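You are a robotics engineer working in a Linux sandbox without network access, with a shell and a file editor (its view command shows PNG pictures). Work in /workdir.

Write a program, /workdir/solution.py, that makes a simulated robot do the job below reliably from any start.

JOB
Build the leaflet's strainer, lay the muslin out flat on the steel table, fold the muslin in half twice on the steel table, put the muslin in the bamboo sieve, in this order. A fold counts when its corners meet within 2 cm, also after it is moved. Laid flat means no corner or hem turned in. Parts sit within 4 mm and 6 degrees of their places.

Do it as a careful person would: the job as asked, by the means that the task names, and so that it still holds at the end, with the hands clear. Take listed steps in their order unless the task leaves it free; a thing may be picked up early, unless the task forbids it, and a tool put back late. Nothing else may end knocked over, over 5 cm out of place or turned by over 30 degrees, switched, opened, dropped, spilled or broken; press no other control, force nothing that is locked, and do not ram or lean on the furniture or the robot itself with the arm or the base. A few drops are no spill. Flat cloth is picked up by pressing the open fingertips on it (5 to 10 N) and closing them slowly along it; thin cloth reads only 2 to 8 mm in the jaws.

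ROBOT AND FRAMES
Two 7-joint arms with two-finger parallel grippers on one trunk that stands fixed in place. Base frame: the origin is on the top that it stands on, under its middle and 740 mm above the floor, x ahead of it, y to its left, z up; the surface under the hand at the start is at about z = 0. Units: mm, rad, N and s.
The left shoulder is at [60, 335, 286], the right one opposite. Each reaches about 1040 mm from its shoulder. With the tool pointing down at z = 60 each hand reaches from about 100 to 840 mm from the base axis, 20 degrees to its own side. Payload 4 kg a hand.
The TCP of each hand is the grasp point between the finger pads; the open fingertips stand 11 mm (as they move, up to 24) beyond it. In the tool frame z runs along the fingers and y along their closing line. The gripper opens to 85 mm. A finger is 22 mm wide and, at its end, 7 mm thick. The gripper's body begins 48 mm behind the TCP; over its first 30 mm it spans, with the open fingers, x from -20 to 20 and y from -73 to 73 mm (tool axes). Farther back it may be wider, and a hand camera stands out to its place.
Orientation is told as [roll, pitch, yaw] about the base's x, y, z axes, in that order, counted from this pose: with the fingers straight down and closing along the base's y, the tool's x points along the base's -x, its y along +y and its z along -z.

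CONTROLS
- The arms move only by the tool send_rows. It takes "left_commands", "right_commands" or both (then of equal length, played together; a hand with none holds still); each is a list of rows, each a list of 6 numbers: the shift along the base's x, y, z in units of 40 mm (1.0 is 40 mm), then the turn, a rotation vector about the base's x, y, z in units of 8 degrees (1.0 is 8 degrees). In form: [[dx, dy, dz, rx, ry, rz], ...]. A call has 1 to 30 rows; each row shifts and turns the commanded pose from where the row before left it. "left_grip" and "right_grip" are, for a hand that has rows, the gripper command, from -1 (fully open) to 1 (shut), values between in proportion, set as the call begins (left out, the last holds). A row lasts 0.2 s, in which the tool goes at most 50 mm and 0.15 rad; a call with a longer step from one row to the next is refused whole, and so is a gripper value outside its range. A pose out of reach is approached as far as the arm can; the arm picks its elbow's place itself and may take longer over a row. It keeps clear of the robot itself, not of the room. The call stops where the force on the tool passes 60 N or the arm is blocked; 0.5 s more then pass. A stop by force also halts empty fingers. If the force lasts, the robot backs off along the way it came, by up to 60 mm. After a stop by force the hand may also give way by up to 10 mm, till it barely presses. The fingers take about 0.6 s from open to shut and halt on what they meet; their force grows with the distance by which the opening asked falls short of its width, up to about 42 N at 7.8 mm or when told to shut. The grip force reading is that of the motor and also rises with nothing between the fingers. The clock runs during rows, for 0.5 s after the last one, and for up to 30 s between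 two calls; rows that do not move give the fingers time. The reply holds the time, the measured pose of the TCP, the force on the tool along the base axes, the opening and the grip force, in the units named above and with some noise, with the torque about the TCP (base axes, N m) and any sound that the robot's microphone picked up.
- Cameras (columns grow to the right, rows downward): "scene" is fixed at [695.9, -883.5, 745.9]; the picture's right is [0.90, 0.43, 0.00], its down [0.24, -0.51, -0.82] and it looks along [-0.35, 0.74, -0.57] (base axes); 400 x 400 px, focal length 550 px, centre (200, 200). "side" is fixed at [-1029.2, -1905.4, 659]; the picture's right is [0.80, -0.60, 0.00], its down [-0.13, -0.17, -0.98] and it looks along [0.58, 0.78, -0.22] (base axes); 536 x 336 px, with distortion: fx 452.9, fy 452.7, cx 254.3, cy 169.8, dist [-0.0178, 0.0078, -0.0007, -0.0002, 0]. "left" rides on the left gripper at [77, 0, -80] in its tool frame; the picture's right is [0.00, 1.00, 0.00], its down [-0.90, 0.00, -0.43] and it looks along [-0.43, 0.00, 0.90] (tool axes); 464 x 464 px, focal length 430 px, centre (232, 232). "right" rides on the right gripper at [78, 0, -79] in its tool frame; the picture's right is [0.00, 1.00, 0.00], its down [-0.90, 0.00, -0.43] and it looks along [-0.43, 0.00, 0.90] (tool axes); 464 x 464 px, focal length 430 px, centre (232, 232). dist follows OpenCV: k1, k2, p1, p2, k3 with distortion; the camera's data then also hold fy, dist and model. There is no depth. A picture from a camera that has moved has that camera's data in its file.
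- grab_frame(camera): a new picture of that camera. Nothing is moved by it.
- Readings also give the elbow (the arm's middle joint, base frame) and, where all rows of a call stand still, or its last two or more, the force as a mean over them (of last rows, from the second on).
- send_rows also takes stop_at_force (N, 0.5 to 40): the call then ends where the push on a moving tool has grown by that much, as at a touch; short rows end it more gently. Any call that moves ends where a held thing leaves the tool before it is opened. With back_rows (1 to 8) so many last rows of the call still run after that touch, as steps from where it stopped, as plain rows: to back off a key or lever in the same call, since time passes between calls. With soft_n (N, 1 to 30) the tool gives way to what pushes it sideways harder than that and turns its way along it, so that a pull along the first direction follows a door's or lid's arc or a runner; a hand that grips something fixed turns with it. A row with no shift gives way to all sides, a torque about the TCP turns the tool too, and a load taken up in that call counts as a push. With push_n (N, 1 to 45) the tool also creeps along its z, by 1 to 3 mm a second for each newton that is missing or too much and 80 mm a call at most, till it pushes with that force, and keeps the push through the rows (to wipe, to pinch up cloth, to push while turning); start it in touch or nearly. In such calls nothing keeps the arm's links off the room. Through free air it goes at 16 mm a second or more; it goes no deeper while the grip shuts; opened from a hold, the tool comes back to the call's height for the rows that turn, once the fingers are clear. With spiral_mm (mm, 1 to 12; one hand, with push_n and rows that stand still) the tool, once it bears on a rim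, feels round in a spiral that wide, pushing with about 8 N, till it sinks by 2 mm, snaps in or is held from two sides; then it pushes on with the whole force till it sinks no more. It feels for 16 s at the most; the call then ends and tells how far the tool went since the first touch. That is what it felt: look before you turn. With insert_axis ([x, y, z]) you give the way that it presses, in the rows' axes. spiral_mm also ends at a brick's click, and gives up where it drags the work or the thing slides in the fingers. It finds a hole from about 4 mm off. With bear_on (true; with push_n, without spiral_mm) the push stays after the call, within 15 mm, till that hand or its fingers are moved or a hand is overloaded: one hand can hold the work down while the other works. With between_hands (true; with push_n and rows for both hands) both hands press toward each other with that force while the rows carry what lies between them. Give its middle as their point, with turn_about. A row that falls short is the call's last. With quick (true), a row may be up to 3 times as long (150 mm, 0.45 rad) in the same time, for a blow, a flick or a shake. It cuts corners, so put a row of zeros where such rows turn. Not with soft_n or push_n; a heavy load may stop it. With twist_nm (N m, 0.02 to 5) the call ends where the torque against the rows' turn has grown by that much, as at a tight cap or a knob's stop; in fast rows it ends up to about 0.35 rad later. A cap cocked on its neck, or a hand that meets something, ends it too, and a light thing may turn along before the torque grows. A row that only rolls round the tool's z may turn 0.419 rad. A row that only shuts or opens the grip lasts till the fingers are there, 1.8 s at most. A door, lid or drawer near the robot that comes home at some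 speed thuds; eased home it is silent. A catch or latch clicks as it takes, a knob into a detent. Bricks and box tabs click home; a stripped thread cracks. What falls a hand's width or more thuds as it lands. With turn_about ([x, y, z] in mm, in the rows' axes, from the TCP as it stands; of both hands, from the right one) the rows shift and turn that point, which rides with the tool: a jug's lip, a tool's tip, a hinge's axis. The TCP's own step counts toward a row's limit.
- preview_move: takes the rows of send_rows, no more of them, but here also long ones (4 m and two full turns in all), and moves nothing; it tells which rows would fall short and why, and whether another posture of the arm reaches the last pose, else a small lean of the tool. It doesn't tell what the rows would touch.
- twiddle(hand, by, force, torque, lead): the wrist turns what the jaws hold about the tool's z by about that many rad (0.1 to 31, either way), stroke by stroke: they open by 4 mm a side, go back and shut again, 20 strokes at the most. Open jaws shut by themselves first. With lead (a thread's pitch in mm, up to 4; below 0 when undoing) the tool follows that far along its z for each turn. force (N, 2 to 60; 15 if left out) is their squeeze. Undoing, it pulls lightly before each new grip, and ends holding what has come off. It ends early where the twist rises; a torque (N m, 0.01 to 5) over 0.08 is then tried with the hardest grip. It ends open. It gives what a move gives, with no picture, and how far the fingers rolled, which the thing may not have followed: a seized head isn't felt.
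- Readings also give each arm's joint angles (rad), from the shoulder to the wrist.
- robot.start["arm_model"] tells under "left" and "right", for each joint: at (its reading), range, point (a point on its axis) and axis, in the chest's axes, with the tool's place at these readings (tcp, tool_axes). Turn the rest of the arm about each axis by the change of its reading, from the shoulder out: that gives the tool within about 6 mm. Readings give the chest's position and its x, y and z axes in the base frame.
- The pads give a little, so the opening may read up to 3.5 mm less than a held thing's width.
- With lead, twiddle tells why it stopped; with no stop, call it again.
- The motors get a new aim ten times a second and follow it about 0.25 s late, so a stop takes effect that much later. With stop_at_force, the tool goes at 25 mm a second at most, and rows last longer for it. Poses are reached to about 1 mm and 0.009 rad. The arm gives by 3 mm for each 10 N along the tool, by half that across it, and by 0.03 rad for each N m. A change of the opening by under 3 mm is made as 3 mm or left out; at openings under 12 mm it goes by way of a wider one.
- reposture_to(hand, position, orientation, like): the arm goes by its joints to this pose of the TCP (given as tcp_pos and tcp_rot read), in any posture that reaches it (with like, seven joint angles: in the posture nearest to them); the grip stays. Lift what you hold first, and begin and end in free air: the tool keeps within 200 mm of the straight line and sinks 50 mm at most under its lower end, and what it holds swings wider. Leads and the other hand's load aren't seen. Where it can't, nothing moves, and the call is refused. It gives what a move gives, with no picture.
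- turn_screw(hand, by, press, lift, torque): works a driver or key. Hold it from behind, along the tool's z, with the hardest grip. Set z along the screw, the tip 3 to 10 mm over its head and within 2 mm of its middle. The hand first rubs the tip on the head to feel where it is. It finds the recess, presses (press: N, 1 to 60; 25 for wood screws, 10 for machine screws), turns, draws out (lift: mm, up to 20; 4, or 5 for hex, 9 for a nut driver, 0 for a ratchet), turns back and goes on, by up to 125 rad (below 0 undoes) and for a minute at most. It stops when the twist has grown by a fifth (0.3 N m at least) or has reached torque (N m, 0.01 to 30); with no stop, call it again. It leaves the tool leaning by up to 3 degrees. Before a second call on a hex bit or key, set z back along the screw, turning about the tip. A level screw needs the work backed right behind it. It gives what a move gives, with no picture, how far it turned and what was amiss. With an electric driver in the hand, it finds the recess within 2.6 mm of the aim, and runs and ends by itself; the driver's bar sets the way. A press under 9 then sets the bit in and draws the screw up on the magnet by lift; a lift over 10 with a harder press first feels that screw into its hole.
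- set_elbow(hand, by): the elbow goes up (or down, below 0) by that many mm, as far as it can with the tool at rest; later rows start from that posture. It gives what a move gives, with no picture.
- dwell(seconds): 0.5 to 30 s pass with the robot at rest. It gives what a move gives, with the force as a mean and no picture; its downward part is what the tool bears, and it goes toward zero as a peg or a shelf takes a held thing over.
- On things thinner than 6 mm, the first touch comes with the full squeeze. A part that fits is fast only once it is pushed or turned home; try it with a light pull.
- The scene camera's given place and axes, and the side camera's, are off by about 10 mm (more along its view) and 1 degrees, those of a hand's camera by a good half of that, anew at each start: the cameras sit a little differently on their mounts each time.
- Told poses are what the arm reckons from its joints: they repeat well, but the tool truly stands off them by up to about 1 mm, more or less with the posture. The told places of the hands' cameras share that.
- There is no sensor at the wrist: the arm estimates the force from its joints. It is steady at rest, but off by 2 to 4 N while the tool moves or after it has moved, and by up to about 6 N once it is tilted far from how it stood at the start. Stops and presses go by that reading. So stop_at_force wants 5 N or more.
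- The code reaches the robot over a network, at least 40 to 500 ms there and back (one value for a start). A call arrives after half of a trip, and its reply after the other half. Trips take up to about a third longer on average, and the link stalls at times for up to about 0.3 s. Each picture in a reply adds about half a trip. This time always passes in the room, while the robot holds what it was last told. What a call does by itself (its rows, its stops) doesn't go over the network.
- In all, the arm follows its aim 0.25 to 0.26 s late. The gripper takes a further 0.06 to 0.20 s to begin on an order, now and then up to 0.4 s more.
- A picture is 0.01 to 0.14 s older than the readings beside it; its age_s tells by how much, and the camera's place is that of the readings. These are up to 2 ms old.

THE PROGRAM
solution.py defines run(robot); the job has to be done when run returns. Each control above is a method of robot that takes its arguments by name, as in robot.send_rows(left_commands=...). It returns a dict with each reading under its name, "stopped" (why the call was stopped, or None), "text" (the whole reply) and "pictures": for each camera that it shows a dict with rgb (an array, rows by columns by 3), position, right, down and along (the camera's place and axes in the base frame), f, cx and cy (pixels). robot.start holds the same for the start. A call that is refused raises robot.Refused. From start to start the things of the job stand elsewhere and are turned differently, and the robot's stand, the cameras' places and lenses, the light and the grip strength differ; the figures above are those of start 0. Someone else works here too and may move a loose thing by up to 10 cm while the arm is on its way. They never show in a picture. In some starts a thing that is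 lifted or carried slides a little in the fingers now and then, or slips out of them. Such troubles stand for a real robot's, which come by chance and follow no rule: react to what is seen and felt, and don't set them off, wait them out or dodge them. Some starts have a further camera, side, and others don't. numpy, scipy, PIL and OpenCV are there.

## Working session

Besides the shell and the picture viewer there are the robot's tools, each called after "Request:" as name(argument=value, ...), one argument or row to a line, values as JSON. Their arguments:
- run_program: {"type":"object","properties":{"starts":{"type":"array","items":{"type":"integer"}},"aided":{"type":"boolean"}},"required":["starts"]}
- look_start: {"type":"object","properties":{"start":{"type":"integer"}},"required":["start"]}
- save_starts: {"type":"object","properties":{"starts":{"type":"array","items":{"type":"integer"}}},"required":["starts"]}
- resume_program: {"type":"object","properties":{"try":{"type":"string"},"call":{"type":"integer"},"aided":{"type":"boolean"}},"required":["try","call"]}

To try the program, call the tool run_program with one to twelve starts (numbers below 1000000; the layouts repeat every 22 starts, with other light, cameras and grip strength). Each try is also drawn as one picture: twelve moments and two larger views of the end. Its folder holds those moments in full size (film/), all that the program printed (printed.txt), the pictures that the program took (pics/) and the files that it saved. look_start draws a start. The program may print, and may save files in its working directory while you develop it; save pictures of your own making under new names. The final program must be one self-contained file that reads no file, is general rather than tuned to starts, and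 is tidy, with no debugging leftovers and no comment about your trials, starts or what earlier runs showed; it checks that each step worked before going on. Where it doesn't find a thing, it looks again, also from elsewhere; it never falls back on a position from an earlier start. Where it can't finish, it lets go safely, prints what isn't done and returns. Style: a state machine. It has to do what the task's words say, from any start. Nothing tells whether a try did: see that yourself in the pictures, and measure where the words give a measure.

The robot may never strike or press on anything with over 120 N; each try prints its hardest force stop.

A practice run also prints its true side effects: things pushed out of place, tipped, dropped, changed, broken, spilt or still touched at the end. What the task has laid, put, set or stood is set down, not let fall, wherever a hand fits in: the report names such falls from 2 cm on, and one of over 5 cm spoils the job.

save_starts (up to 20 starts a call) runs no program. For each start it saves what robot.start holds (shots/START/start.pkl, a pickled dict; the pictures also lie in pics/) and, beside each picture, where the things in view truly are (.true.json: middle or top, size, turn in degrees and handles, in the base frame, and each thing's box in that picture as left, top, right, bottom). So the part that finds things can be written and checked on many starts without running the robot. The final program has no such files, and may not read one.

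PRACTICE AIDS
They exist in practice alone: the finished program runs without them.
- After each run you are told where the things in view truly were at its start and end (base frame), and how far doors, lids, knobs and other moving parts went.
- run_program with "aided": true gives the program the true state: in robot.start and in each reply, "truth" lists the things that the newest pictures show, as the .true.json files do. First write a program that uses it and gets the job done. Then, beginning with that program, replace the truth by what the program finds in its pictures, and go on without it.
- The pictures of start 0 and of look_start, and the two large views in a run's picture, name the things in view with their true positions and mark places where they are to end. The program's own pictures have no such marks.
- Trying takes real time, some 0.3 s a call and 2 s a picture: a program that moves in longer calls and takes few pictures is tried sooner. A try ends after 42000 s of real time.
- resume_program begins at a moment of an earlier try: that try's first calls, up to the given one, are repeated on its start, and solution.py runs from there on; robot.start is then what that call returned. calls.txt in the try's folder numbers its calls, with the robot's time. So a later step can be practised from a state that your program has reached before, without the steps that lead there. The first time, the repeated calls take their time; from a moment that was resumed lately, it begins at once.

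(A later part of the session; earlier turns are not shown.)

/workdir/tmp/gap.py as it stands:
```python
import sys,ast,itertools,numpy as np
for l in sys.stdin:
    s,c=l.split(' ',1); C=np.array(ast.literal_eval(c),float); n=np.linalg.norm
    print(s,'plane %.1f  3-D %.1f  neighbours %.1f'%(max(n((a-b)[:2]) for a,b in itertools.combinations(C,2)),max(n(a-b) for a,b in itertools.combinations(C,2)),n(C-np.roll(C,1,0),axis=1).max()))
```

Request:
run_program(
  starts=[285,286,289,292,294,295,252,255,258,297,298,299],
  aided=true,
)

```text
start 285: the program ran to its end; ended at 729 s after 284 calls; force stops 0; side effects: none; picture: runs/106_start285/film.png
truly, at the start (base frame, mm): sieve batten middle [617.0, 275.0, 13.0], turned -107.0 degrees; sieve batten middle [465.0, 232.0, 13.0], turned -97.0 degrees; bamboo sieve middle [263.0, 221.0, 21.0], turned 10.0 degrees; muslin middle [279.0, -47.0, 15.0], its own corners [[398.0, -53.0, 1.0], [326.0, 3.0, 2.0], [189.0, -74.0, 1.0], [226.0, -156.0, 1.0]], 25% lying open; steel table top [320.0, -4.0, 0.0], turned 90.0 degrees; bamboo sieve top [263.0, 221.0, 4.0], turned -170.0 degrees; strainer leaflet middle [619.0, -98.0, 133.0], turned -88.0 degrees; blue syrup pan middle [340.0, -320.0, 38.0], turned 0.0 degrees; light switch rocker middle [735.0, 200.0, 453.0], turned to 7.0 degrees (shut -7.0, open 7.0)
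truly, at the end (base frame, mm): sieve batten middle [341.0, -265.0, 79.0], turned 180.0 degrees; sieve batten middle [341.0, -375.0, 79.0], turned 0.0 degrees; bamboo sieve middle [340.0, -320.0, 104.0], turned 0.0 degrees; muslin middle [342.0, -325.0, 90.0], its own corners [[273.0, -249.0, 97.0], [271.0, -242.0, 89.0], [271.0, -243.0, 94.0], [271.0, -246.0, 95.0]], 26% lying open; steel table top [320.0, -4.0, 0.0], turned 90.0 degrees; bamboo sieve top [340.0, -320.0, 87.0], turned -180.0 degrees; blue syrup pan middle [340.0, -320.0, 38.0], turned 0.0 degrees; light switch rocker middle [735.0, 200.0, 453.0], turned to 7.0 degrees (shut -7.0, open 7.0)
truly, parts that move: light switch rocker turns from -7 (shut) to 7 (open) degrees: 7 at the start, 7 to 7 on the way, 7 at the end
Done.

start 286: the program ran to its end; ended at 1173 s after 498 calls; force stops 0; side effects: none; picture: runs/106_start286/film.png
truly, at the start (base frame, mm): sieve batten middle [520.0, 203.0, 13.0], turned -94.0 degrees; sieve batten middle [342.0, 234.0, 13.0], turned -103.0 degrees; bamboo sieve middle [162.0, 147.0, 21.0], turned 3.0 degrees; muslin middle [270.0, -79.0, 14.0], its own corners [[385.0, -83.0, 1.0], [323.0, -18.0, 2.0], [193.0, -106.0, 1.0], [182.0, -171.0, 1.0]], 24% lying open; steel table top [320.0, -55.0, 0.0], turned 90.0 degrees; bamboo sieve top [162.0, 147.0, 4.0], turned -177.0 degrees; strainer leaflet middle [612.0, -175.0, 133.0], turned -95.0 degrees; blue syrup pan middle [340.0, -370.0, 38.0], turned 0.0 degrees
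truly, at the end (base frame, mm): sieve batten middle [340.0, -424.0, 79.0], turned 0.0 degrees; sieve batten middle [340.0, -315.0, 79.0], turned 180.0 degrees; bamboo sieve middle [340.0, -370.0, 104.0], turned 0.0 degrees; muslin middle [340.0, -377.0, 90.0], its own corners [[260.0, -308.0, 91.0], [261.0, -305.0, 98.0], [262.0, -310.0, 97.0], [258.0, -305.0, 88.0]], 25% lying open; steel table top [320.0, -55.0, 0.0], turned 90.0 degrees; bamboo sieve top [340.0, -370.0, 87.0], turned 180.0 degrees; blue syrup pan middle [340.0, -370.0, 38.0], turned 0.0 degrees; strainer leaflet middle [612.0, -175.0, 133.0], turned -95.0 degrees
Done.

start 289: the program ran to its end; ended at 726 s after 307 calls; force stops 0; side effects: none; picture: runs/106_start289/film.png
truly, at the start (base frame, mm): sieve batten middle [441.0, 201.0, 13.0], turned -97.0 degrees; sieve batten middle [594.0, 263.0, 13.0], turned -97.0 degrees; bamboo sieve middle [253.0, 229.0, 21.0], turned 81.0 degrees; muslin middle [241.0, -55.0, 17.0], its own corners [[346.0, -100.0, 1.0], [317.0, -2.0, 1.0], [139.0, -34.0, 1.0], [206.0, -158.0, 1.0]], 23% lying open; steel table top [320.0, -55.0, 0.0], turned 90.0 degrees; bamboo sieve top [253.0, 229.0, 4.0], turned -99.0 degrees; strainer leaflet middle [590.0, -122.0, 133.0], turned -89.0 degrees; blue syrup pan middle [340.0, -370.0, 38.0], turned 0.0 degrees; light switch rocker middle [735.0, 150.0, 453.0], turned to 7.0 degrees (shut -7.0, open 7.0)
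truly, at the end (base frame, mm): sieve batten middle [339.0, -426.0, 79.0], turned 180.0 degrees; sieve batten middle [340.0, -315.0, 79.0], turned 180.0 degrees; bamboo sieve middle [340.0, -369.0, 104.0], turned 91.0 degrees; muslin middle [350.0, -377.0, 90.0], its own corners [[271.0, -302.0, 91.0], [279.0, -305.0, 96.0], [277.0, -298.0, 89.0], [278.0, -299.0, 92.0]], 26% lying open; steel table top [320.0, -55.0, 0.0], turned 90.0 degrees; bamboo sieve top [340.0, -369.0, 87.0], turned -179.0 degrees; blue syrup pan middle [340.0, -370.0, 38.0], turned 0.0 degrees; strainer leaflet middle [590.0, -122.0, 133.0], turned -89.0 degrees
truly, parts that move: light switch rocker turns from -7 (shut) to 7 (open) degrees: 7 at the start, 7 to 7 on the way, 7 at the end
Done.

start 292: the program ran to its end; ended at 1310 s after 480 calls; force stops 0; side effects: none; picture: runs/106_start292/film.png
truly, at the start (base frame, mm): sieve batten middle [459.0, 272.0, 13.0], turned -90.0 degrees; sieve batten middle [621.0, 278.0, 13.0], turned -93.0 degrees; bamboo sieve middle [248.0, 204.0, 21.0], turned 9.0 degrees; muslin middle [382.0, -44.0, 13.0], its own corners [[496.0, -64.0, 1.0], [445.0, 15.0, 2.0], [317.0, -115.0, 1.0], [361.0, -146.0, 1.0]], 23% lying open; bamboo sieve top [248.0, 204.0, 4.0], turned -171.0 degrees; strainer leaflet middle [612.0, -137.0, 133.0], turned -88.0 degrees; light switch rocker middle [735.0, 200.0, 453.0], turned to 7.0 degrees (shut -7.0, open 7.0); blue syrup pan middle [340.0, -320.0, 38.0], turned 0.0 degrees
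truly, at the end (base frame, mm): sieve batten middle [340.0, -375.0, 79.0], turned 0.0 degrees; sieve batten middle [340.0, -265.0, 79.0], turned -180.0 degrees; bamboo sieve middle [340.0, -317.0, 104.0], turned 0.0 degrees; muslin middle [344.0, -327.0, 91.0], its own corners [[270.0, -250.0, 94.0], [275.0, -254.0, 95.0], [273.0, -244.0, 89.0], [269.0, -247.0, 92.0]], 25% lying open; bamboo sieve top [340.0, -317.0, 87.0], turned -180.0 degrees; blue syrup pan middle [340.0, -320.0, 38.0], turned 0.0 degrees; light switch rocker middle [735.0, 200.0, 453.0], turned to 7.0 degrees (shut -7.0, open 7.0); strainer leaflet middle [612.0, -137.0, 133.0], turned -88.0 degrees
truly, parts that move: light switch rocker turns from -7 (shut) to 7 (open) degrees: 7 at the start, 7 to 7 on the way, 7 at the end
Done.

start 294: the program ran to its end; ended at 680 s after 298 calls; force stops 0; side effects: none; picture: runs/106_start294/film.png
truly, at the start (base frame, mm): sieve batten middle [455.0, 307.0, 13.0], turned -90.0 degrees; sieve batten middle [605.0, 271.0, 13.0], turned -72.0 degrees; bamboo sieve middle [269.0, 246.0, 21.0], turned 28.0 degrees; muslin middle [327.0, -68.0, 15.0], its own corners [[445.0, -82.0, 1.0], [393.0, -8.0, 1.0], [276.0, -82.0, 4.0], [253.0, -160.0, 1.0]], 24% lying open; steel table top [320.0, -4.0, 0.0], turned 90.0 degrees; bamboo sieve top [269.0, 246.0, 4.0], turned -152.0 degrees; strainer leaflet middle [608.0, -121.0, 133.0], turned -95.0 degrees; blue syrup pan middle [340.0, -320.0, 38.0], turned 0.0 degrees
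truly, at the end (base frame, mm): sieve batten middle [340.0, -375.0, 79.0], turned 0.0 degrees; sieve batten middle [340.0, -265.0, 79.0], turned 0.0 degrees; bamboo sieve middle [340.0, -320.0, 104.0], turned 0.0 degrees; muslin middle [345.0, -330.0, 90.0], its own corners [[278.0, -248.0, 94.0], [270.0, -253.0, 99.0], [280.0, -250.0, 99.0], [277.0, -246.0, 89.0]], 26% lying open; steel table top [320.0, -4.0, 0.0], turned 90.0 degrees; bamboo sieve top [340.0, -320.0, 87.0], turned -180.0 degrees; blue syrup pan middle [340.0, -320.0, 38.0], turned 0.0 degrees; strainer leaflet middle [608.0, -121.0, 133.0], turned -95.0 degrees
Done.

start 295: the program ran to its end; ended at 745 s after 306 calls; force stops 0; side effects: none; picture: runs/106_start295/film.png
truly, at the start (base frame, mm): sieve batten middle [465.0, 250.0, 13.0], turned -90.0 degrees; sieve batten middle [602.0, 236.0, 13.0], turned 137.0 degrees; bamboo sieve middle [283.0, 208.0, 21.0], turned 72.0 degrees; muslin middle [299.0, -77.0, 16.0], its own corners [[401.0, -110.0, 1.0], [358.0, -21.0, 2.0], [204.0, -40.0, 4.0], [217.0, -161.0, 1.0]], 21% lying open; steel table top [320.0, -54.0, 0.0], turned 90.0 degrees; bamboo sieve top [283.0, 208.0, 4.0], turned -108.0 degrees; light switch rocker middle [734.0, 150.0, 453.0], turned to 7.0 degrees (shut -7.0, open 7.0); strainer leaflet middle [620.0, -113.0, 133.0], turned -93.0 degrees; blue syrup pan middle [340.0, -370.0, 38.0], turned 0.0 degrees
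truly, at the end (base frame, mm): sieve batten middle [342.0, -426.0, 79.0], turned 0.0 degrees; sieve batten middle [340.0, -315.0, 79.0], turned -180.0 degrees; bamboo sieve middle [341.0, -370.0, 104.0], turned 90.0 degrees; muslin middle [340.0, -376.0, 90.0], its own corners [[262.0, -298.0, 92.0], [272.0, -299.0, 98.0], [271.0, -300.0, 98.0], [267.0, -296.0, 88.0]], 26% lying open; steel table top [320.0, -54.0, 0.0], turned 90.0 degrees; bamboo sieve top [341.0, -370.0, 87.0], turned 180.0 degrees; blue syrup pan middle [340.0, -370.0, 38.0], turned 0.0 degrees; light switch rocker middle [734.0, 150.0, 453.0], turned to 7.0 degrees (shut -7.0, open 7.0)
truly, parts that move: light switch rocker turns from -7 (shut) to 7 (open) degrees: 7 at the start, 7 to 7 on the way, 7 at the end
ADD_BATTEN: the batten is not where it was
Done.

start 252: the program ran to its end; ended at 1944 s after 645 calls; force stops 0; side effects: none; picture: runs/106_start252/film.png
truly, at the start (base frame, mm): sieve batten middle [448.0, 312.0, 13.0], turned -98.0 degrees; sieve batten middle [594.0, 312.0, 13.0], turned -66.0 degrees; bamboo sieve middle [244.0, 220.0, 21.0], turned 95.0 degrees; muslin middle [380.0, -42.0, 16.0], its own corners [[486.0, -92.0, 1.0], [465.0, 6.0, 2.0], [295.0, -72.0, 1.0], [323.0, -144.0, 1.0]], 24% lying open; steel table top [320.0, -4.0, 0.0], turned 90.0 degrees; bamboo sieve top [244.0, 220.0, 4.0], turned -85.0 degrees; strainer leaflet middle [600.0, -118.0, 133.0], turned -83.0 degrees; blue syrup pan middle [340.0, -320.0, 38.0], turned 0.0 degrees; light switch rocker middle [734.0, 200.0, 453.0], turned to 7.0 degrees (shut -7.0, open 7.0)
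truly, at the end (base frame, mm): sieve batten middle [341.0, -374.0, 79.0], turned 0.0 degrees; sieve batten middle [341.0, -265.0, 79.0], turned 0.0 degrees; bamboo sieve middle [341.0, -318.0, 104.0], turned 90.0 degrees; muslin middle [296.0, 53.0, 10.0], its own corners [[380.0, 92.0, 14.0], [379.0, 77.0, 18.0], [382.0, 96.0, 1.0], [374.0, 72.0, 15.0]], 15% lying open; steel table top [320.0, -4.0, 0.0], turned 90.0 degrees; bamboo sieve top [341.0, -318.0, 87.0], turned -180.0 degrees; blue syrup pan middle [340.0, -320.0, 38.0], turned 0.0 degrees; light switch rocker middle [734.0, 200.0, 453.0], turned to 7.0 degrees (shut -7.0, open 7.0); strainer leaflet middle [600.0, -118.0, 133.0], turned -83.0 degrees
truly, parts that move: light switch rocker turns from -7 (shut) to 7 (open) degrees: 7 at the start, 7 to 7 on the way, 7 at the end
STOW: the fingers do not feel four layers at the corner
TIME LIMIT
Done.

start 255: the program ran to its end; ended at 720 s after 336 calls; force stops 0; side effects: none; picture: runs/106_start255/film.png
truly, at the start (base frame, mm): sieve batten middle [452.0, 262.0, 13.0], turned -89.0 degrees; sieve batten middle [556.0, 225.0, 13.0], turned -65.0 degrees; bamboo sieve middle [273.0, 264.0, 21.0], turned 12.0 degrees; muslin middle [288.0, 19.0, 16.0], its own corners [[396.0, 32.0, 4.0], [325.0, 86.0, 1.0], [246.0, -22.0, 12.0], [278.0, -93.0, 1.0]], 23% lying open; steel table top [320.0, -4.0, 0.0], turned 90.0 degrees; bamboo sieve top [273.0, 264.0, 4.0], turned -168.0 degrees; strainer leaflet middle [607.0, -159.0, 133.0], turned -96.0 degrees; light switch rocker middle [735.0, 200.0, 453.0], turned to 7.0 degrees (shut -7.0, open 7.0); blue syrup pan middle [340.0, -320.0, 38.0], turned 0.0 degrees
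truly, at the end (base frame, mm): sieve batten middle [339.0, -374.0, 79.0], turned 0.0 degrees; sieve batten middle [340.0, -265.0, 79.0], turned 0.0 degrees; bamboo sieve middle [342.0, -319.0, 104.0], turned 0.0 degrees; muslin middle [341.0, -327.0, 90.0], its own corners [[268.0, -245.0, 91.0], [275.0, -244.0, 102.0], [274.0, -251.0, 96.0], [275.0, -245.0, 88.0]], 26% lying open; steel table top [320.0, -4.0, 0.0], turned 90.0 degrees; bamboo sieve top [342.0, -319.0, 87.0], turned -180.0 degrees; blue syrup pan middle [340.0, -320.0, 38.0], turned 0.0 degrees; strainer leaflet middle [607.0, -159.0, 133.0], turned -96.0 degrees; light switch rocker middle [735.0, 200.0, 453.0], turned to 7.0 degrees (shut -7.0, open 7.0)
truly, parts that move: light switch rocker turns from -7 (shut) to 7 (open) degrees: 7 at the start, 7 to 7 on the way, 7 at the end
ADD_BATTEN: stopped in row 13 (right hand): the held thing left the tool; the commanded pose is now the measured one
Done.

start 258: the program ran to its end; ended at 1048 s after 388 calls; force stops 0; side effects: none; picture: runs/106_start258/film.png
truly, at the start (base frame, mm): sieve batten middle [442.0, 219.0, 13.0], turned -84.0 degrees; sieve batten middle [590.0, 238.0, 13.0], turned -44.0 degrees; bamboo sieve middle [245.0, 278.0, 21.0], turned 6.0 degrees; muslin middle [298.0, -41.0, 14.0], its own corners [[413.0, -60.0, 3.0], [362.0, 12.0, 2.0], [226.0, -43.0, 1.0], [212.0, -123.0, 1.0]], 23% lying open; steel table top [320.0, -4.0, 0.0], turned 90.0 degrees; bamboo sieve top [245.0, 278.0, 4.0], turned -174.0 degrees; strainer leaflet middle [613.0, -194.0, 133.0], turned -93.0 degrees; blue syrup pan middle [340.0, -320.0, 38.0], turned 0.0 degrees
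truly, at the end (base frame, mm): sieve batten middle [340.0, -375.0, 79.0], turned 0.0 degrees; sieve batten middle [340.0, -264.0, 79.0], turned 0.0 degrees; bamboo sieve middle [341.0, -318.0, 104.0], turned 0.0 degrees; muslin middle [341.0, -324.0, 90.0], its own corners [[272.0, -246.0, 99.0], [271.0, -245.0, 98.0], [268.0, -243.0, 93.0], [277.0, -251.0, 104.0]], 26% lying open; steel table top [320.0, -4.0, 0.0], turned 90.0 degrees; bamboo sieve top [341.0, -318.0, 87.0], turned 180.0 degrees; blue syrup pan middle [340.0, -320.0, 38.0], turned 0.0 degrees; strainer leaflet middle [613.0, -194.0, 133.0], turned -93.0 degrees; light switch rocker middle [735.0, 200.0, 453.0], turned to 7.0 degrees (shut -7.0, open 7.0)
truly, parts that move: light switch rocker turns from -7 (shut) to 7 (open) degrees: 7 at the start, 7 to 7 on the way, 7 at the end
Done.

start 297: the program ran to its end; ended at 748 s after 312 calls; force stops 0; side effects: none; picture: runs/106_start297/film.png
truly, at the start (base frame, mm): sieve batten middle [460.0, 290.0, 13.0], turned -88.0 degrees; sieve batten middle [575.0, 210.0, 13.0], turned -91.0 degrees; bamboo sieve middle [311.0, 260.0, 21.0], turned 3.0 degrees; muslin middle [349.0, 15.0, 15.0], its own corners [[467.0, -4.0, 4.0], [419.0, 71.0, 1.0], [286.0, -18.0, 1.0], [314.0, -83.0, 3.0]], 24% lying open; steel table top [320.0, -4.0, 0.0], turned 90.0 degrees; bamboo sieve top [311.0, 260.0, 4.0], turned -177.0 degrees; strainer leaflet middle [605.0, -160.0, 133.0], turned -92.0 degrees; blue syrup pan middle [340.0, -320.0, 38.0], turned 0.0 degrees; light switch rocker middle [735.0, 200.0, 453.0], turned to 7.0 degrees (shut -7.0, open 7.0)
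truly, at the end (base frame, mm): sieve batten middle [341.0, -265.0, 79.0], turned 0.0 degrees; sieve batten middle [339.0, -375.0, 79.0], turned 0.0 degrees; bamboo sieve middle [341.0, -318.0, 104.0], turned 0.0 degrees; muslin middle [347.0, -327.0, 90.0], its own corners [[272.0, -252.0, 90.0], [270.0, -250.0, 91.0], [269.0, -250.0, 96.0], [280.0, -251.0, 97.0]], 26% lying open; steel table top [320.0, -4.0, 0.0], turned 90.0 degrees; bamboo sieve top [341.0, -318.0, 87.0], turned -180.0 degrees; blue syrup pan middle [340.0, -320.0, 38.0], turned 0.0 degrees; strainer leaflet middle [605.0, -160.0, 133.0], turned -92.0 degrees; light switch rocker middle [735.0, 200.0, 453.0], turned to 7.0 degrees (shut -7.0, open 7.0)
truly, parts that move: light switch rocker turns from -7 (shut) to 7 (open) degrees: 7 at the start, 7 to 7 on the way, 7 at the end
Done.

start 298: the program ran to its end; ended at 1456 s after 610 calls; force stops 0; side effects: none; picture: runs/106_start298/film.png
truly, at the start (base frame, mm): sieve batten middle [495.0, 222.0, 13.0], turned -89.0 degrees; sieve batten middle [629.0, 295.0, 13.0], turned -80.0 degrees; bamboo sieve middle [269.0, 219.0, 21.0], turned -100.0 degrees; muslin middle [258.0, -27.0, 16.0], its own corners [[380.0, 12.0, 2.0], [315.0, 80.0, 2.0], [193.0, -60.0, 1.0], [263.0, -137.0, 1.0]], 27% lying open; bamboo sieve top [269.0, 219.0, 4.0], turned 80.0 degrees; strainer leaflet middle [602.0, -176.0, 133.0], turned -91.0 degrees; blue syrup pan middle [340.0, -320.0, 38.0], turned 0.0 degrees; light switch rocker middle [735.0, 200.0, 453.0], turned to 7.0 degrees (shut -7.0, open 7.0)
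truly, at the end (base frame, mm): sieve batten middle [341.0, -376.0, 79.0], turned 0.0 degrees; sieve batten middle [341.0, -265.0, 79.0], turned 0.0 degrees; bamboo sieve middle [340.0, -320.0, 104.0], turned -90.0 degrees; muslin middle [347.0, -334.0, 92.0], its own corners [[272.0, -257.0, 94.0], [267.0, -264.0, 94.0], [278.0, -250.0, 93.0], [276.0, -260.0, 96.0]], 27% lying open; bamboo sieve top [340.0, -320.0, 87.0], turned -180.0 degrees; blue syrup pan middle [340.0, -320.0, 38.0], turned 0.0 degrees; strainer leaflet middle [602.0, -176.0, 133.0], turned -91.0 degrees; light switch rocker middle [735.0, 200.0, 453.0], turned to 7.0 degrees (shut -7.0, open 7.0)
truly, parts that move: light switch rocker turns from -7 (shut) to 7 (open) degrees: 7 at the start, 7 to 7 on the way, 7 at the end
FOLD: the muslin's edge is not where it was
FOLD: stopped in row 4 (left hand): the held thing left the tool; the commanded pose is now the measured one
Done.

start 299: the program ran to its end; ended at 668 s after 306 calls; force stops 0; side effects: none; picture: runs/106_start299/film.png
truly, at the start (base frame, mm): sieve batten middle [451.0, 262.0, 13.0], turned -89.0 degrees; sieve batten middle [556.0, 225.0, 13.0], turned -65.0 degrees; bamboo sieve middle [273.0, 264.0, 21.0], turned 12.0 degrees; muslin middle [288.0, 19.0, 16.0], its own corners [[396.0, 32.0, 4.0], [325.0, 86.0, 1.0], [246.0, -22.0, 12.0], [278.0, -93.0, 1.0]], 23% lying open; steel table top [320.0, -4.0, 0.0], turned 90.0 degrees; bamboo sieve top [273.0, 264.0, 4.0], turned -168.0 degrees; strainer leaflet middle [607.0, -159.0, 133.0], turned -96.0 degrees; light switch rocker middle [734.0, 200.0, 453.0], turned to 7.0 degrees (shut -7.0, open 7.0); blue syrup pan middle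 [340.0, -320.0, 38.0], turned 0.0 degrees
truly, at the end (base frame, mm): sieve batten middle [341.0, -375.0, 79.0], turned 0.0 degrees; sieve batten middle [340.0, -266.0, 79.0], turned 0.0 degrees; bamboo sieve middle [341.0, -320.0, 104.0], turned 0.0 degrees; muslin middle [341.0, -322.0, 90.0], its own corners [[258.0, -250.0, 88.0], [263.0, -248.0, 99.0], [268.0, -249.0, 100.0], [268.0, -244.0, 91.0]], 27% lying open; steel table top [320.0, -4.0, 0.0], turned 90.0 degrees; bamboo sieve top [341.0, -320.0, 87.0], turned -180.0 degrees; blue syrup pan middle [340.0, -320.0, 38.0], turned 0.0 degrees; strainer leaflet middle [607.0, -159.0, 133.0], turned -96.0 degrees; light switch rocker middle [734.0, 200.0, 453.0], turned to 7.0 degrees (shut -7.0, open 7.0)
truly, parts that move: light switch rocker turns from -7 (shut) to 7 (open) degrees: 7 at the start, 7 to 7 on the way, 7 at the end
Done.
```

```bash
cd /workdir && python3 tmp/gap.py <<'E'
285 [[273.0, -249.0, 97.0], [271.0, -242.0, 89.0], [271.0, -243.0, 94.0], [271.0, -246.0, 95.0]]
286 [[260.0, -308.0, 91.0], [261.0, -305.0, 98.0], [262.0, -310.0, 97.0], [258.0, -305.0, 88.0]]
289 [[271.0, -302.0, 91.0], [279.0, -305.0, 96.0], [277.0, -298.0, 89.0], [278.0, -299.0, 92.0]]
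292 [[270.0, -250.0, 94.0], [275.0, -254.0, 95.0], [273.0, -244.0, 89.0], [269.0, -247.0, 92.0]]
294 [[278.0, -248.0, 94.0], [270.0, -253.0, 99.0], [280.0, -250.0, 99.0], [277.0, -246.0, 89.0]]
295 [[262.0, -298.0, 92.0], [272.0, -299.0, 98.0], [271.0, -300.0, 98.0], [267.0, -296.0, 88.0]]
255 [[268.0, -245.0, 91.0], [275.0, -244.0, 102.0], [274.0, -251.0, 96.0], [275.0, -245.0, 88.0]]
258 [[272.0, -246.0, 99.0], [271.0, -245.0, 98.0], [268.0, -243.0, 93.0], [277.0, -251.0, 104.0]]
297 [[272.0, -252.0, 90.0], [270.0, -250.0, 91.0], [269.0, -250.0, 96.0], [280.0, -251.0, 97.0]]
298 [[272.0, -257.0, 94.0], [267.0, -264.0, 94.0], [278.0, -250.0, 93.0], [276.0, -260.0, 96.0]]
299 [[258.0, -250.0, 88.0], [263.0, -248.0, 99.0], [268.0, -249.0, 100.0], [268.0, -244.0, 91.0]]
E
for s in 285 286 289 292 294 295 252 255 258 297 298 299; do echo "== $s"; grep STATE runs/106_start$s/log.txt | awk '{printf "%s ", $5}' | sed 's/ASSESS //g; s/INSPECT //g'; echo; done
```

```text
285 plane 7.3  3-D 10.8  neighbours 10.8
286 plane 6.4  3-D 11.0  neighbours 11.0
289 plane 8.5  3-D 10.1  neighbours 10.1
292 plane 10.2  3-D 11.8  neighbours 11.8
294 plane 10.4  3-D 14.1  neighbours 11.2
295 plane 10.0  3-D 11.7  neighbours 11.7
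255 plane 8.5  3-D 14.0  neighbours 13.1
258 plane 12.0  3-D 16.3  neighbours 16.3
297 plane 11.0  3-D 11.7  neighbours 11.1
298 plane 17.8  3-D 17.8  neighbours 17.8
299 plane 11.7  3-D 15.7  neighbours 12.2
== 285
SURVEY ADD_BATTEN ADD_BATTEN ADD_SIEVE LAY_OUT LAY_OUT SMOOTH FOLD TURN FOLD SQUARE PRESS CHECK_CORNERS STOW VERIFY 
== 286
SURVEY ADD_BATTEN ADD_BATTEN ADD_SIEVE LAY_OUT SMOOTH SMOOTH FOLD TURN FOLD FOLD FOLD FOLD FOLD FOLD UNFOLD LAY_OUT LAY_OUT SMOOTH SMOOTH LAY_OUT SMOOTH FOLD TURN FOLD SQUARE PRESS CHECK_CORNERS STOW VERIFY 
== 289
SURVEY ADD_BATTEN ADD_BATTEN ADD_SIEVE LAY_OUT LAY_OUT FOLD TURN FOLD FOLD SQUARE PRESS CHECK_CORNERS SQUARE PRESS CHECK_CORNERS STOW VERIFY 
== 292
SURVEY ADD_BATTEN ADD_BATTEN ADD_SIEVE LAY_OUT LAY_OUT LAY_OUT SMOOTH FOLD FOLD TURN FOLD SQUARE PRESS CHECK_CORNERS STOW VERIFY RETRIEVE VERIFY LAY_OUT LAY_OUT SMOOTH FOLD TURN FOLD SQUARE PRESS CHECK_CORNERS STOW VERIFY 
== 294
SURVEY ADD_BATTEN ADD_BATTEN ADD_SIEVE LAY_OUT LAY_OUT SMOOTH FOLD TURN FOLD SQUARE PRESS CHECK_CORNERS STOW VERIFY 
== 295
SURVEY ADD_BATTEN ADD_BATTEN ADD_BATTEN ADD_SIEVE LAY_OUT LAY_OUT SMOOTH FOLD TURN FOLD SQUARE PRESS CHECK_CORNERS STOW VERIFY 
== 252
SURVEY ADD_BATTEN ADD_BATTEN ADD_SIEVE LAY_OUT LAY_OUT SMOOTH SMOOTH LAY_OUT SMOOTH SMOOTH LAY_OUT SMOOTH SMOOTH FOLD TURN FOLD FOLD FOLD SQUARE PRESS CHECK_CORNERS STOW VERIFY SHIFT SQUARE PRESS CHECK_CORNERS SQUARE PRESS CHECK_CORNERS STOW VERIFY RETRIEVE VERIFY 
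== 255
SURVEY ADD_BATTEN ADD_BATTEN ADD_BATTEN ADD_SIEVE LAY_OUT LAY_OUT FOLD TURN FOLD SQUARE PRESS CHECK_CORNERS ADD_SIEVE VERIFY CHECK_CORNERS STOW VERIFY 
== 258
SURVEY ADD_BATTEN ADD_BATTEN ADD_SIEVE LAY_OUT LAY_OUT SMOOTH SMOOTH LAY_OUT SMOOTH SMOOTH FOLD TURN FOLD FOLD SQUARE PRESS CHECK_CORNERS STOW VERIFY 
== 297
SURVEY ADD_BATTEN ADD_BATTEN ADD_SIEVE LAY_OUT LAY_OUT LAY_OUT SMOOTH FOLD TURN FOLD FOLD FOLD SQUARE PRESS CHECK_CORNERS STOW VERIFY 
== 298
SURVEY ADD_BATTEN ADD_BATTEN ADD_SIEVE LAY_OUT LAY_OUT SMOOTH FOLD FOLD TURN FOLD SQUARE PRESS CHECK_CORNERS SQUARE PRESS CHECK_CORNERS UNFOLD LAY_OUT LAY_OUT SMOOTH SMOOTH FOLD UNFOLD LAY_OUT LAY_OUT FOLD SMOOTH FOLD TURN FOLD SQUARE PRESS CHECK_CORNERS SQUARE PRESS CHECK_CORNERS STOW VERIFY 
== 299
SURVEY ADD_BATTEN ADD_BATTEN ADD_SIEVE LAY_OUT LAY_OUT FOLD FOLD FOLD TURN FOLD SQUARE PRESS CHECK_CORNERS SQUARE PRESS CHECK_CORNERS STOW VERIFY 
```

```bash
cd /workdir && for s in 285 286 289 292 294 295 252 255 258 297 298 299; do echo "== $s"; grep -E "slid|track|snap|SHADE|TIP|END|pinched \[[0-9.]+\] [0-9]" runs/106_start$s/log.txt | cut -c1-230; done
```

```text
== 285
[0 t0 r0] VAR {'snap': 'c'}
[248 t629 r1175] track [361.4 381.  449.2] 1.2
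[248 t629 r1175] slid [  1.4  -0.7   0.  359.2] 7 [362.8 491.3]
[259 t658 r1217] pinched [2.6] 26
[260 t658 r1219] snap c [(23, -2, 3), (22, 2, 2), (23, 2, 2), (23, 0, 3)]
[270 t688 r1340] END ((1.03), ([ 4.1, -0.7,  6.4,  3.9])) [([[273, -249, 97], [271, -242, 89], [271, -243, 94], [271, -246, 95]], 101.0, 0.26, [3, 4, 5, 7, 7, 11])]
[270 t688 r1340] SHADE 0.01
[274 t696 r1345] TIP 10.58 2.94
== 286
[0 t0 r0] VAR {'snap': 'c'}
[461 t1075 r2202] track [362.2 332.3 448.4] 1.2
[461 t1075 r2202] slid [  2.2  -0.7   0.  358.4] 7 [365.3 443.2]
[472 t1102 r2242] pinched [3.1] 26
[473 t1102 r2243] snap c [(17, -4, 2), (24, -2, 2), (21, -5, 3), (19, -4, 1)]
[483 t1132 r2341] END ((1.03), ([7. , 2.1, 3.9, 3.2])) [([[260, -308, 91], [261, -305, 98], [262, -310, 97], [258, -305, 88]], 107.0, 0.25, [5, 5, 7, 8, 10, 11])]
[483 t1132 r2341] SHADE 0.03
[487 t1139 r2346] TIP 11.68 2.27
== 289
[0 t0 r0] VAR {'snap': 'c'}
[271 t629 r1184] track [361.4 326.6 449.8] 0.67
[271 t629 r1184] slid [  1.4  -0.9   0.  359.8] 7 [361.9 440.1]
[282 t656 r1230] pinched [2.9] 26
[283 t656 r1231] snap c [(25, -2, 2), (17, 0, 2), (16, 6, 1), (18, 6, 2)]
[293 t687 r1334] END ((1.04), ([4.7, 3.4, 8. , 3.5])) [([[271, -302, 91], [279, -305, 96], [277, -298, 89], [278, -299, 92]], 104.0, 0.26, [3, 7, 7, 8, 10, 10])]
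[293 t687 r1334] SHADE 0.03
[297 t694 r1339] TIP 9.03 8.26
== 292
[0 t0 r0] VAR {'snap': 'c'}
[269 t715 r1337] track [367.8 383.4 449.7] 0.81
[269 t715 r1337] slid [  7.8  -1.5   0.  359.7] 7 [368.4 493.5]
[280 t746 r1373] pinched [3.2] 26
[281 t746 r1375] snap c [(20, 2, 1), (18, 0, 2), (23, -2, 3), (13, -2, 3)]
[291 t779 r1471] END ((1.03), ([3.4, 1.9, 9.7, 4. ])) [([[269, -246, 88], [272, -250, 91], [268, -252, 95], [277, -260, 95]], 105.0, 0.25, [6, 6, 9, 12, 12, 18])]
[291 t779 r1471] SHADE 0.14
[305 t819 r1572] END None [([[403, 251, 1], [244, 280, 12], [323, 261, 19], [365, 93, 11]], 40.0, 0.36, [82, 83, 162, 163, 173, 223])]
[444 t1202 r2409] track [361.7 384.  449.4] 1.06
[444 t1202 r2409] slid [  1.7  -0.7   0.  359.4] 7 [362.9 494.3]
[455 t1234 r2441] pinched [2.7] 26
[456 t1234 r2443] snap c [(24, -3, 2), (21, -2, 3), (19, 2, 1), (21, -3, 1)]
[466 t1267 r2535] END ((1.03), ([2.9, 4.5, 6.5, 1.1])) [([[270, -250, 94], [275, -254, 95], [273, -244, 89], [269, -247, 92]], 110.0, 0.25, [4, 6, 6, 8, 10, 12])]
[466 t1267 r2535] SHADE 0.03
[470 t1276 r2540] TIP 6.64 6.76
== 294
[0 t0 r0] VAR {'snap': 'c'}
[262 t589 r1119] track [362.  377.6 449.3] 0.74
[262 t589 r1119] slid [  2.   -0.1   0.  359.3] 7 [363.4 491.9]
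[273 t615 r1158] pinched [2.8] 26
[274 t615 r1159] snap c [(18, 6, 1), (23, -5, 1), (21, 2, 2), (16, 5, 1)]
[284 t644 r1257] END ((1.05), ([5.1, 1.3, 7.8, 4.5])) [([[278, -248, 94], [270, -253, 99], [280, -250, 99], [277, -246, 89]], 106.0, 0.26, [5, 6, 10, 11, 11, 14])]
[284 t644 r1257] SHADE 0.03
[288 t650 r1263] TIP 13.53 8.37
== 295
[0 t0 r0] VAR {'snap': 'c'}
[270 t648 r1118] track [362.4 333.5 449.7] 0.7
[270 t648 r1118] slid [  2.4   0.7   0.  359.7] 7 [363.  444.7]
[281 t676 r1160] pinched [2.9] 26
[282 t676 r1163] snap c [(25, -6, 2), (21, 2, 3), (23, -1, 3), (21, 0, 2)]
[292 t707 r1276] END ((1.04), ([5.2, 3.9, 7.1, 2.4])) [([[262, -298, 92], [272, -299, 98], [271, -300, 98], [267, -296, 88]], 100.0, 0.26, [1, 7, 11, 11, 12, 12])]
[292 t707 r1276] SHADE 0.02
[296 t714 r1282] TIP 15.07 4.03
== 252
[0 t0 r0] VAR {'snap': 'c'}
[507 t1570 r2895] track [362.  382.7 448.2] 0.82
[507 t1570 r2895] slid [  2.    1.1   0.  358.2] 7 [365.6 496. ]
[518 t1602 r2930] pinched [2.4] 26
[519 t1602 r2932] snap c [(22, -1, 2), (12, 7, 2), (15, -13, 2), (2, 8, 2)]
[524 t1615 r2945] END None [([[364, 490, -7], [373, 481, -4], [353, 484, -3], [374, 471, -3]], 17.0, 0.26, [10, 13, 13, 20, 22, 25])]
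[603 t1816 r3242] track [355.4 376.1 449.5] 0.7
[603 t1816 r3242] slid [ -4.6  -6.    0.  359.5] 7 [356.3 489. ]
[614 t1848 r3272] pinched [2.8] 27.5
[615 t1848 r3274] snap c [(26, 0, 3), (18, 11, 2), (18, -7, 1), (2, 12, 2)]
[626 t1885 r3375] END ((0.92), ([  0.5,  -8. ,   6.8, -17.4])) [([[261, -259, 91], [274, -258, 92], [260, -265, 93], [286, -266, 92]], 125.0, 0.22, [6, 13, 14, 16, 26, 26])]
[640 t1928 r3557] END None [([[380, 92, 14], [379, 77, 18], [382, 96, 1], [374, 72, 15]], 31.0, 0.15, [8, 14, 16, 21, 26, 29])]
== 255
[0 t0 r0] VAR {'snap': 'c'}
[278 t576 r997] END None [([[478, 392, 2], [474, 389, 15], [472, 391, 5], [475, 383, 1]], 17.0, 0.26, [7, 9, 10, 10, 14, 15])]
[300 t623 r1063] track [363.2 382.7 448.9] 1.21
[300 t623 r1063] slid [  3.2  -1.2   0.  358.9] 7 [365.3 490.8]
[311 t654 r1124] pinched [3.2] 26
[312 t654 r1125] snap c [(24, -3, 2), (26, 3, 3), (20, -6, 3), (15, 0, 1)]
[322 t683 r1232] END ((1.09), ([8.7, 9.3, 7. , 8.2])) [([[268, -245, 91], [275, -244, 102], [274, -251, 96], [275, -245, 88]], 102.0, 0.26, [8, 9, 10, 10, 13, 14])]
[322 t683 r1232] SHADE 0.0
[326 t690 r1238] TIP 12.48 9.37
== 258
[0 t0 r0] VAR {'snap': 'c'}
[351 t938 r1821] track [361.4 385.5 449.3] 0.71
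[351 t938 r1821] slid [  1.4  -0.8   0.  359.3] 7 [362.7 494.2]
[362 t968 r1869] pinched [2.8] 26
[363 t968 r1871] snap c [(26, 2, 2), (24, 3, 1), (24, 2, 1), (22, 0, 3)]
[374 t1006 r1986] END ((1.03), ([3.7, 3.3, 2.7, 5. ])) [([[272, -246, 99], [271, -245, 98], [268, -243, 93], [277, -251, 104]], 104.0, 0.26, [2, 6, 8, 9, 10, 16])]
[374 t1006 r1986] SHADE 0.04
[378 t1014 r1992] TIP 16.7 2.98
== 297
[0 t0 r0] VAR {'snap': 'c'}
[276 t649 r1282] track [362.3 378.7 449.4] 1.04
[276 t649 r1282] slid [  2.3  -1.1   0.  359.4] 7 [363.5 490.8]
[287 t677 r1319] pinched [3.2] 26
[288 t677 r1321] snap c [(17, -1, 2), (22, -1, 2), (25, 0, 3), (19, 4, 4)]
[298 t708 r1413] END ((1.05), ([3.5, 3.5, 5. , 5. ])) [([[272, -252, 90], [270, -250, 91], [269, -250, 96], [280, -251, 97]], 102.0, 0.26, [3, 5, 7, 11, 11, 12])]
[298 t708 r1413] SHADE 0.05
[302 t715 r1419] TIP 8.05 2.04
== 298
[0 t0 r0] VAR {'snap': 'c'}
[574 t1364 r2896] track [363.4 384.  448.5] 1.79
[574 t1364 r2896] slid [  3.4   2.1   0.  358.5] 7 [366.4 494.1]
[585 t1390 r2930] pinched [2.7] 26
[586 t1390 r2931] snap c [(20, -4, 3), (15, -14, 2), (15, 6, 2), (19, -7, 4)]
[596 t1419 r3025] END ((1.09), ([ 3.6,  9.8, 13.9,  4.9])) [([[272, -257, 94], [267, -264, 94], [278, -250, 93], [276, -260, 96]], 115.0, 0.27, [5, 9, 9, 10, 11, 18])]
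[596 t1419 r3025] SHADE 0.03
[600 t1426 r3030] TIP 8.29 17.27
== 299
[0 t0 r0] VAR {'snap': 'c'}
[270 t578 r1109] track [361.4 379.2 449. ] 0.78
[270 t578 r1109] slid [  1.4  -2.8   0.  359. ] 7 [363.3 489.1]
[281 t603 r1148] pinched [2.8] 26
[282 t603 r1149] snap c [(25, -4, 2), (25, 2, 2), (22, 2, 3), (19, 6, 2)]
[292 t631 r1266] END ((1.08), ([ 6.6,  6.1, 12.8,  6.7])) [([[258, -250, 88], [263, -248, 99], [268, -249, 100], [268, -244, 91]], 100.0, 0.27, [5, 10, 10, 12, 12, 16])]
[292 t631 r1266] SHADE 0.03
[296 t638 r1271] TIP 12.32 8.97
```

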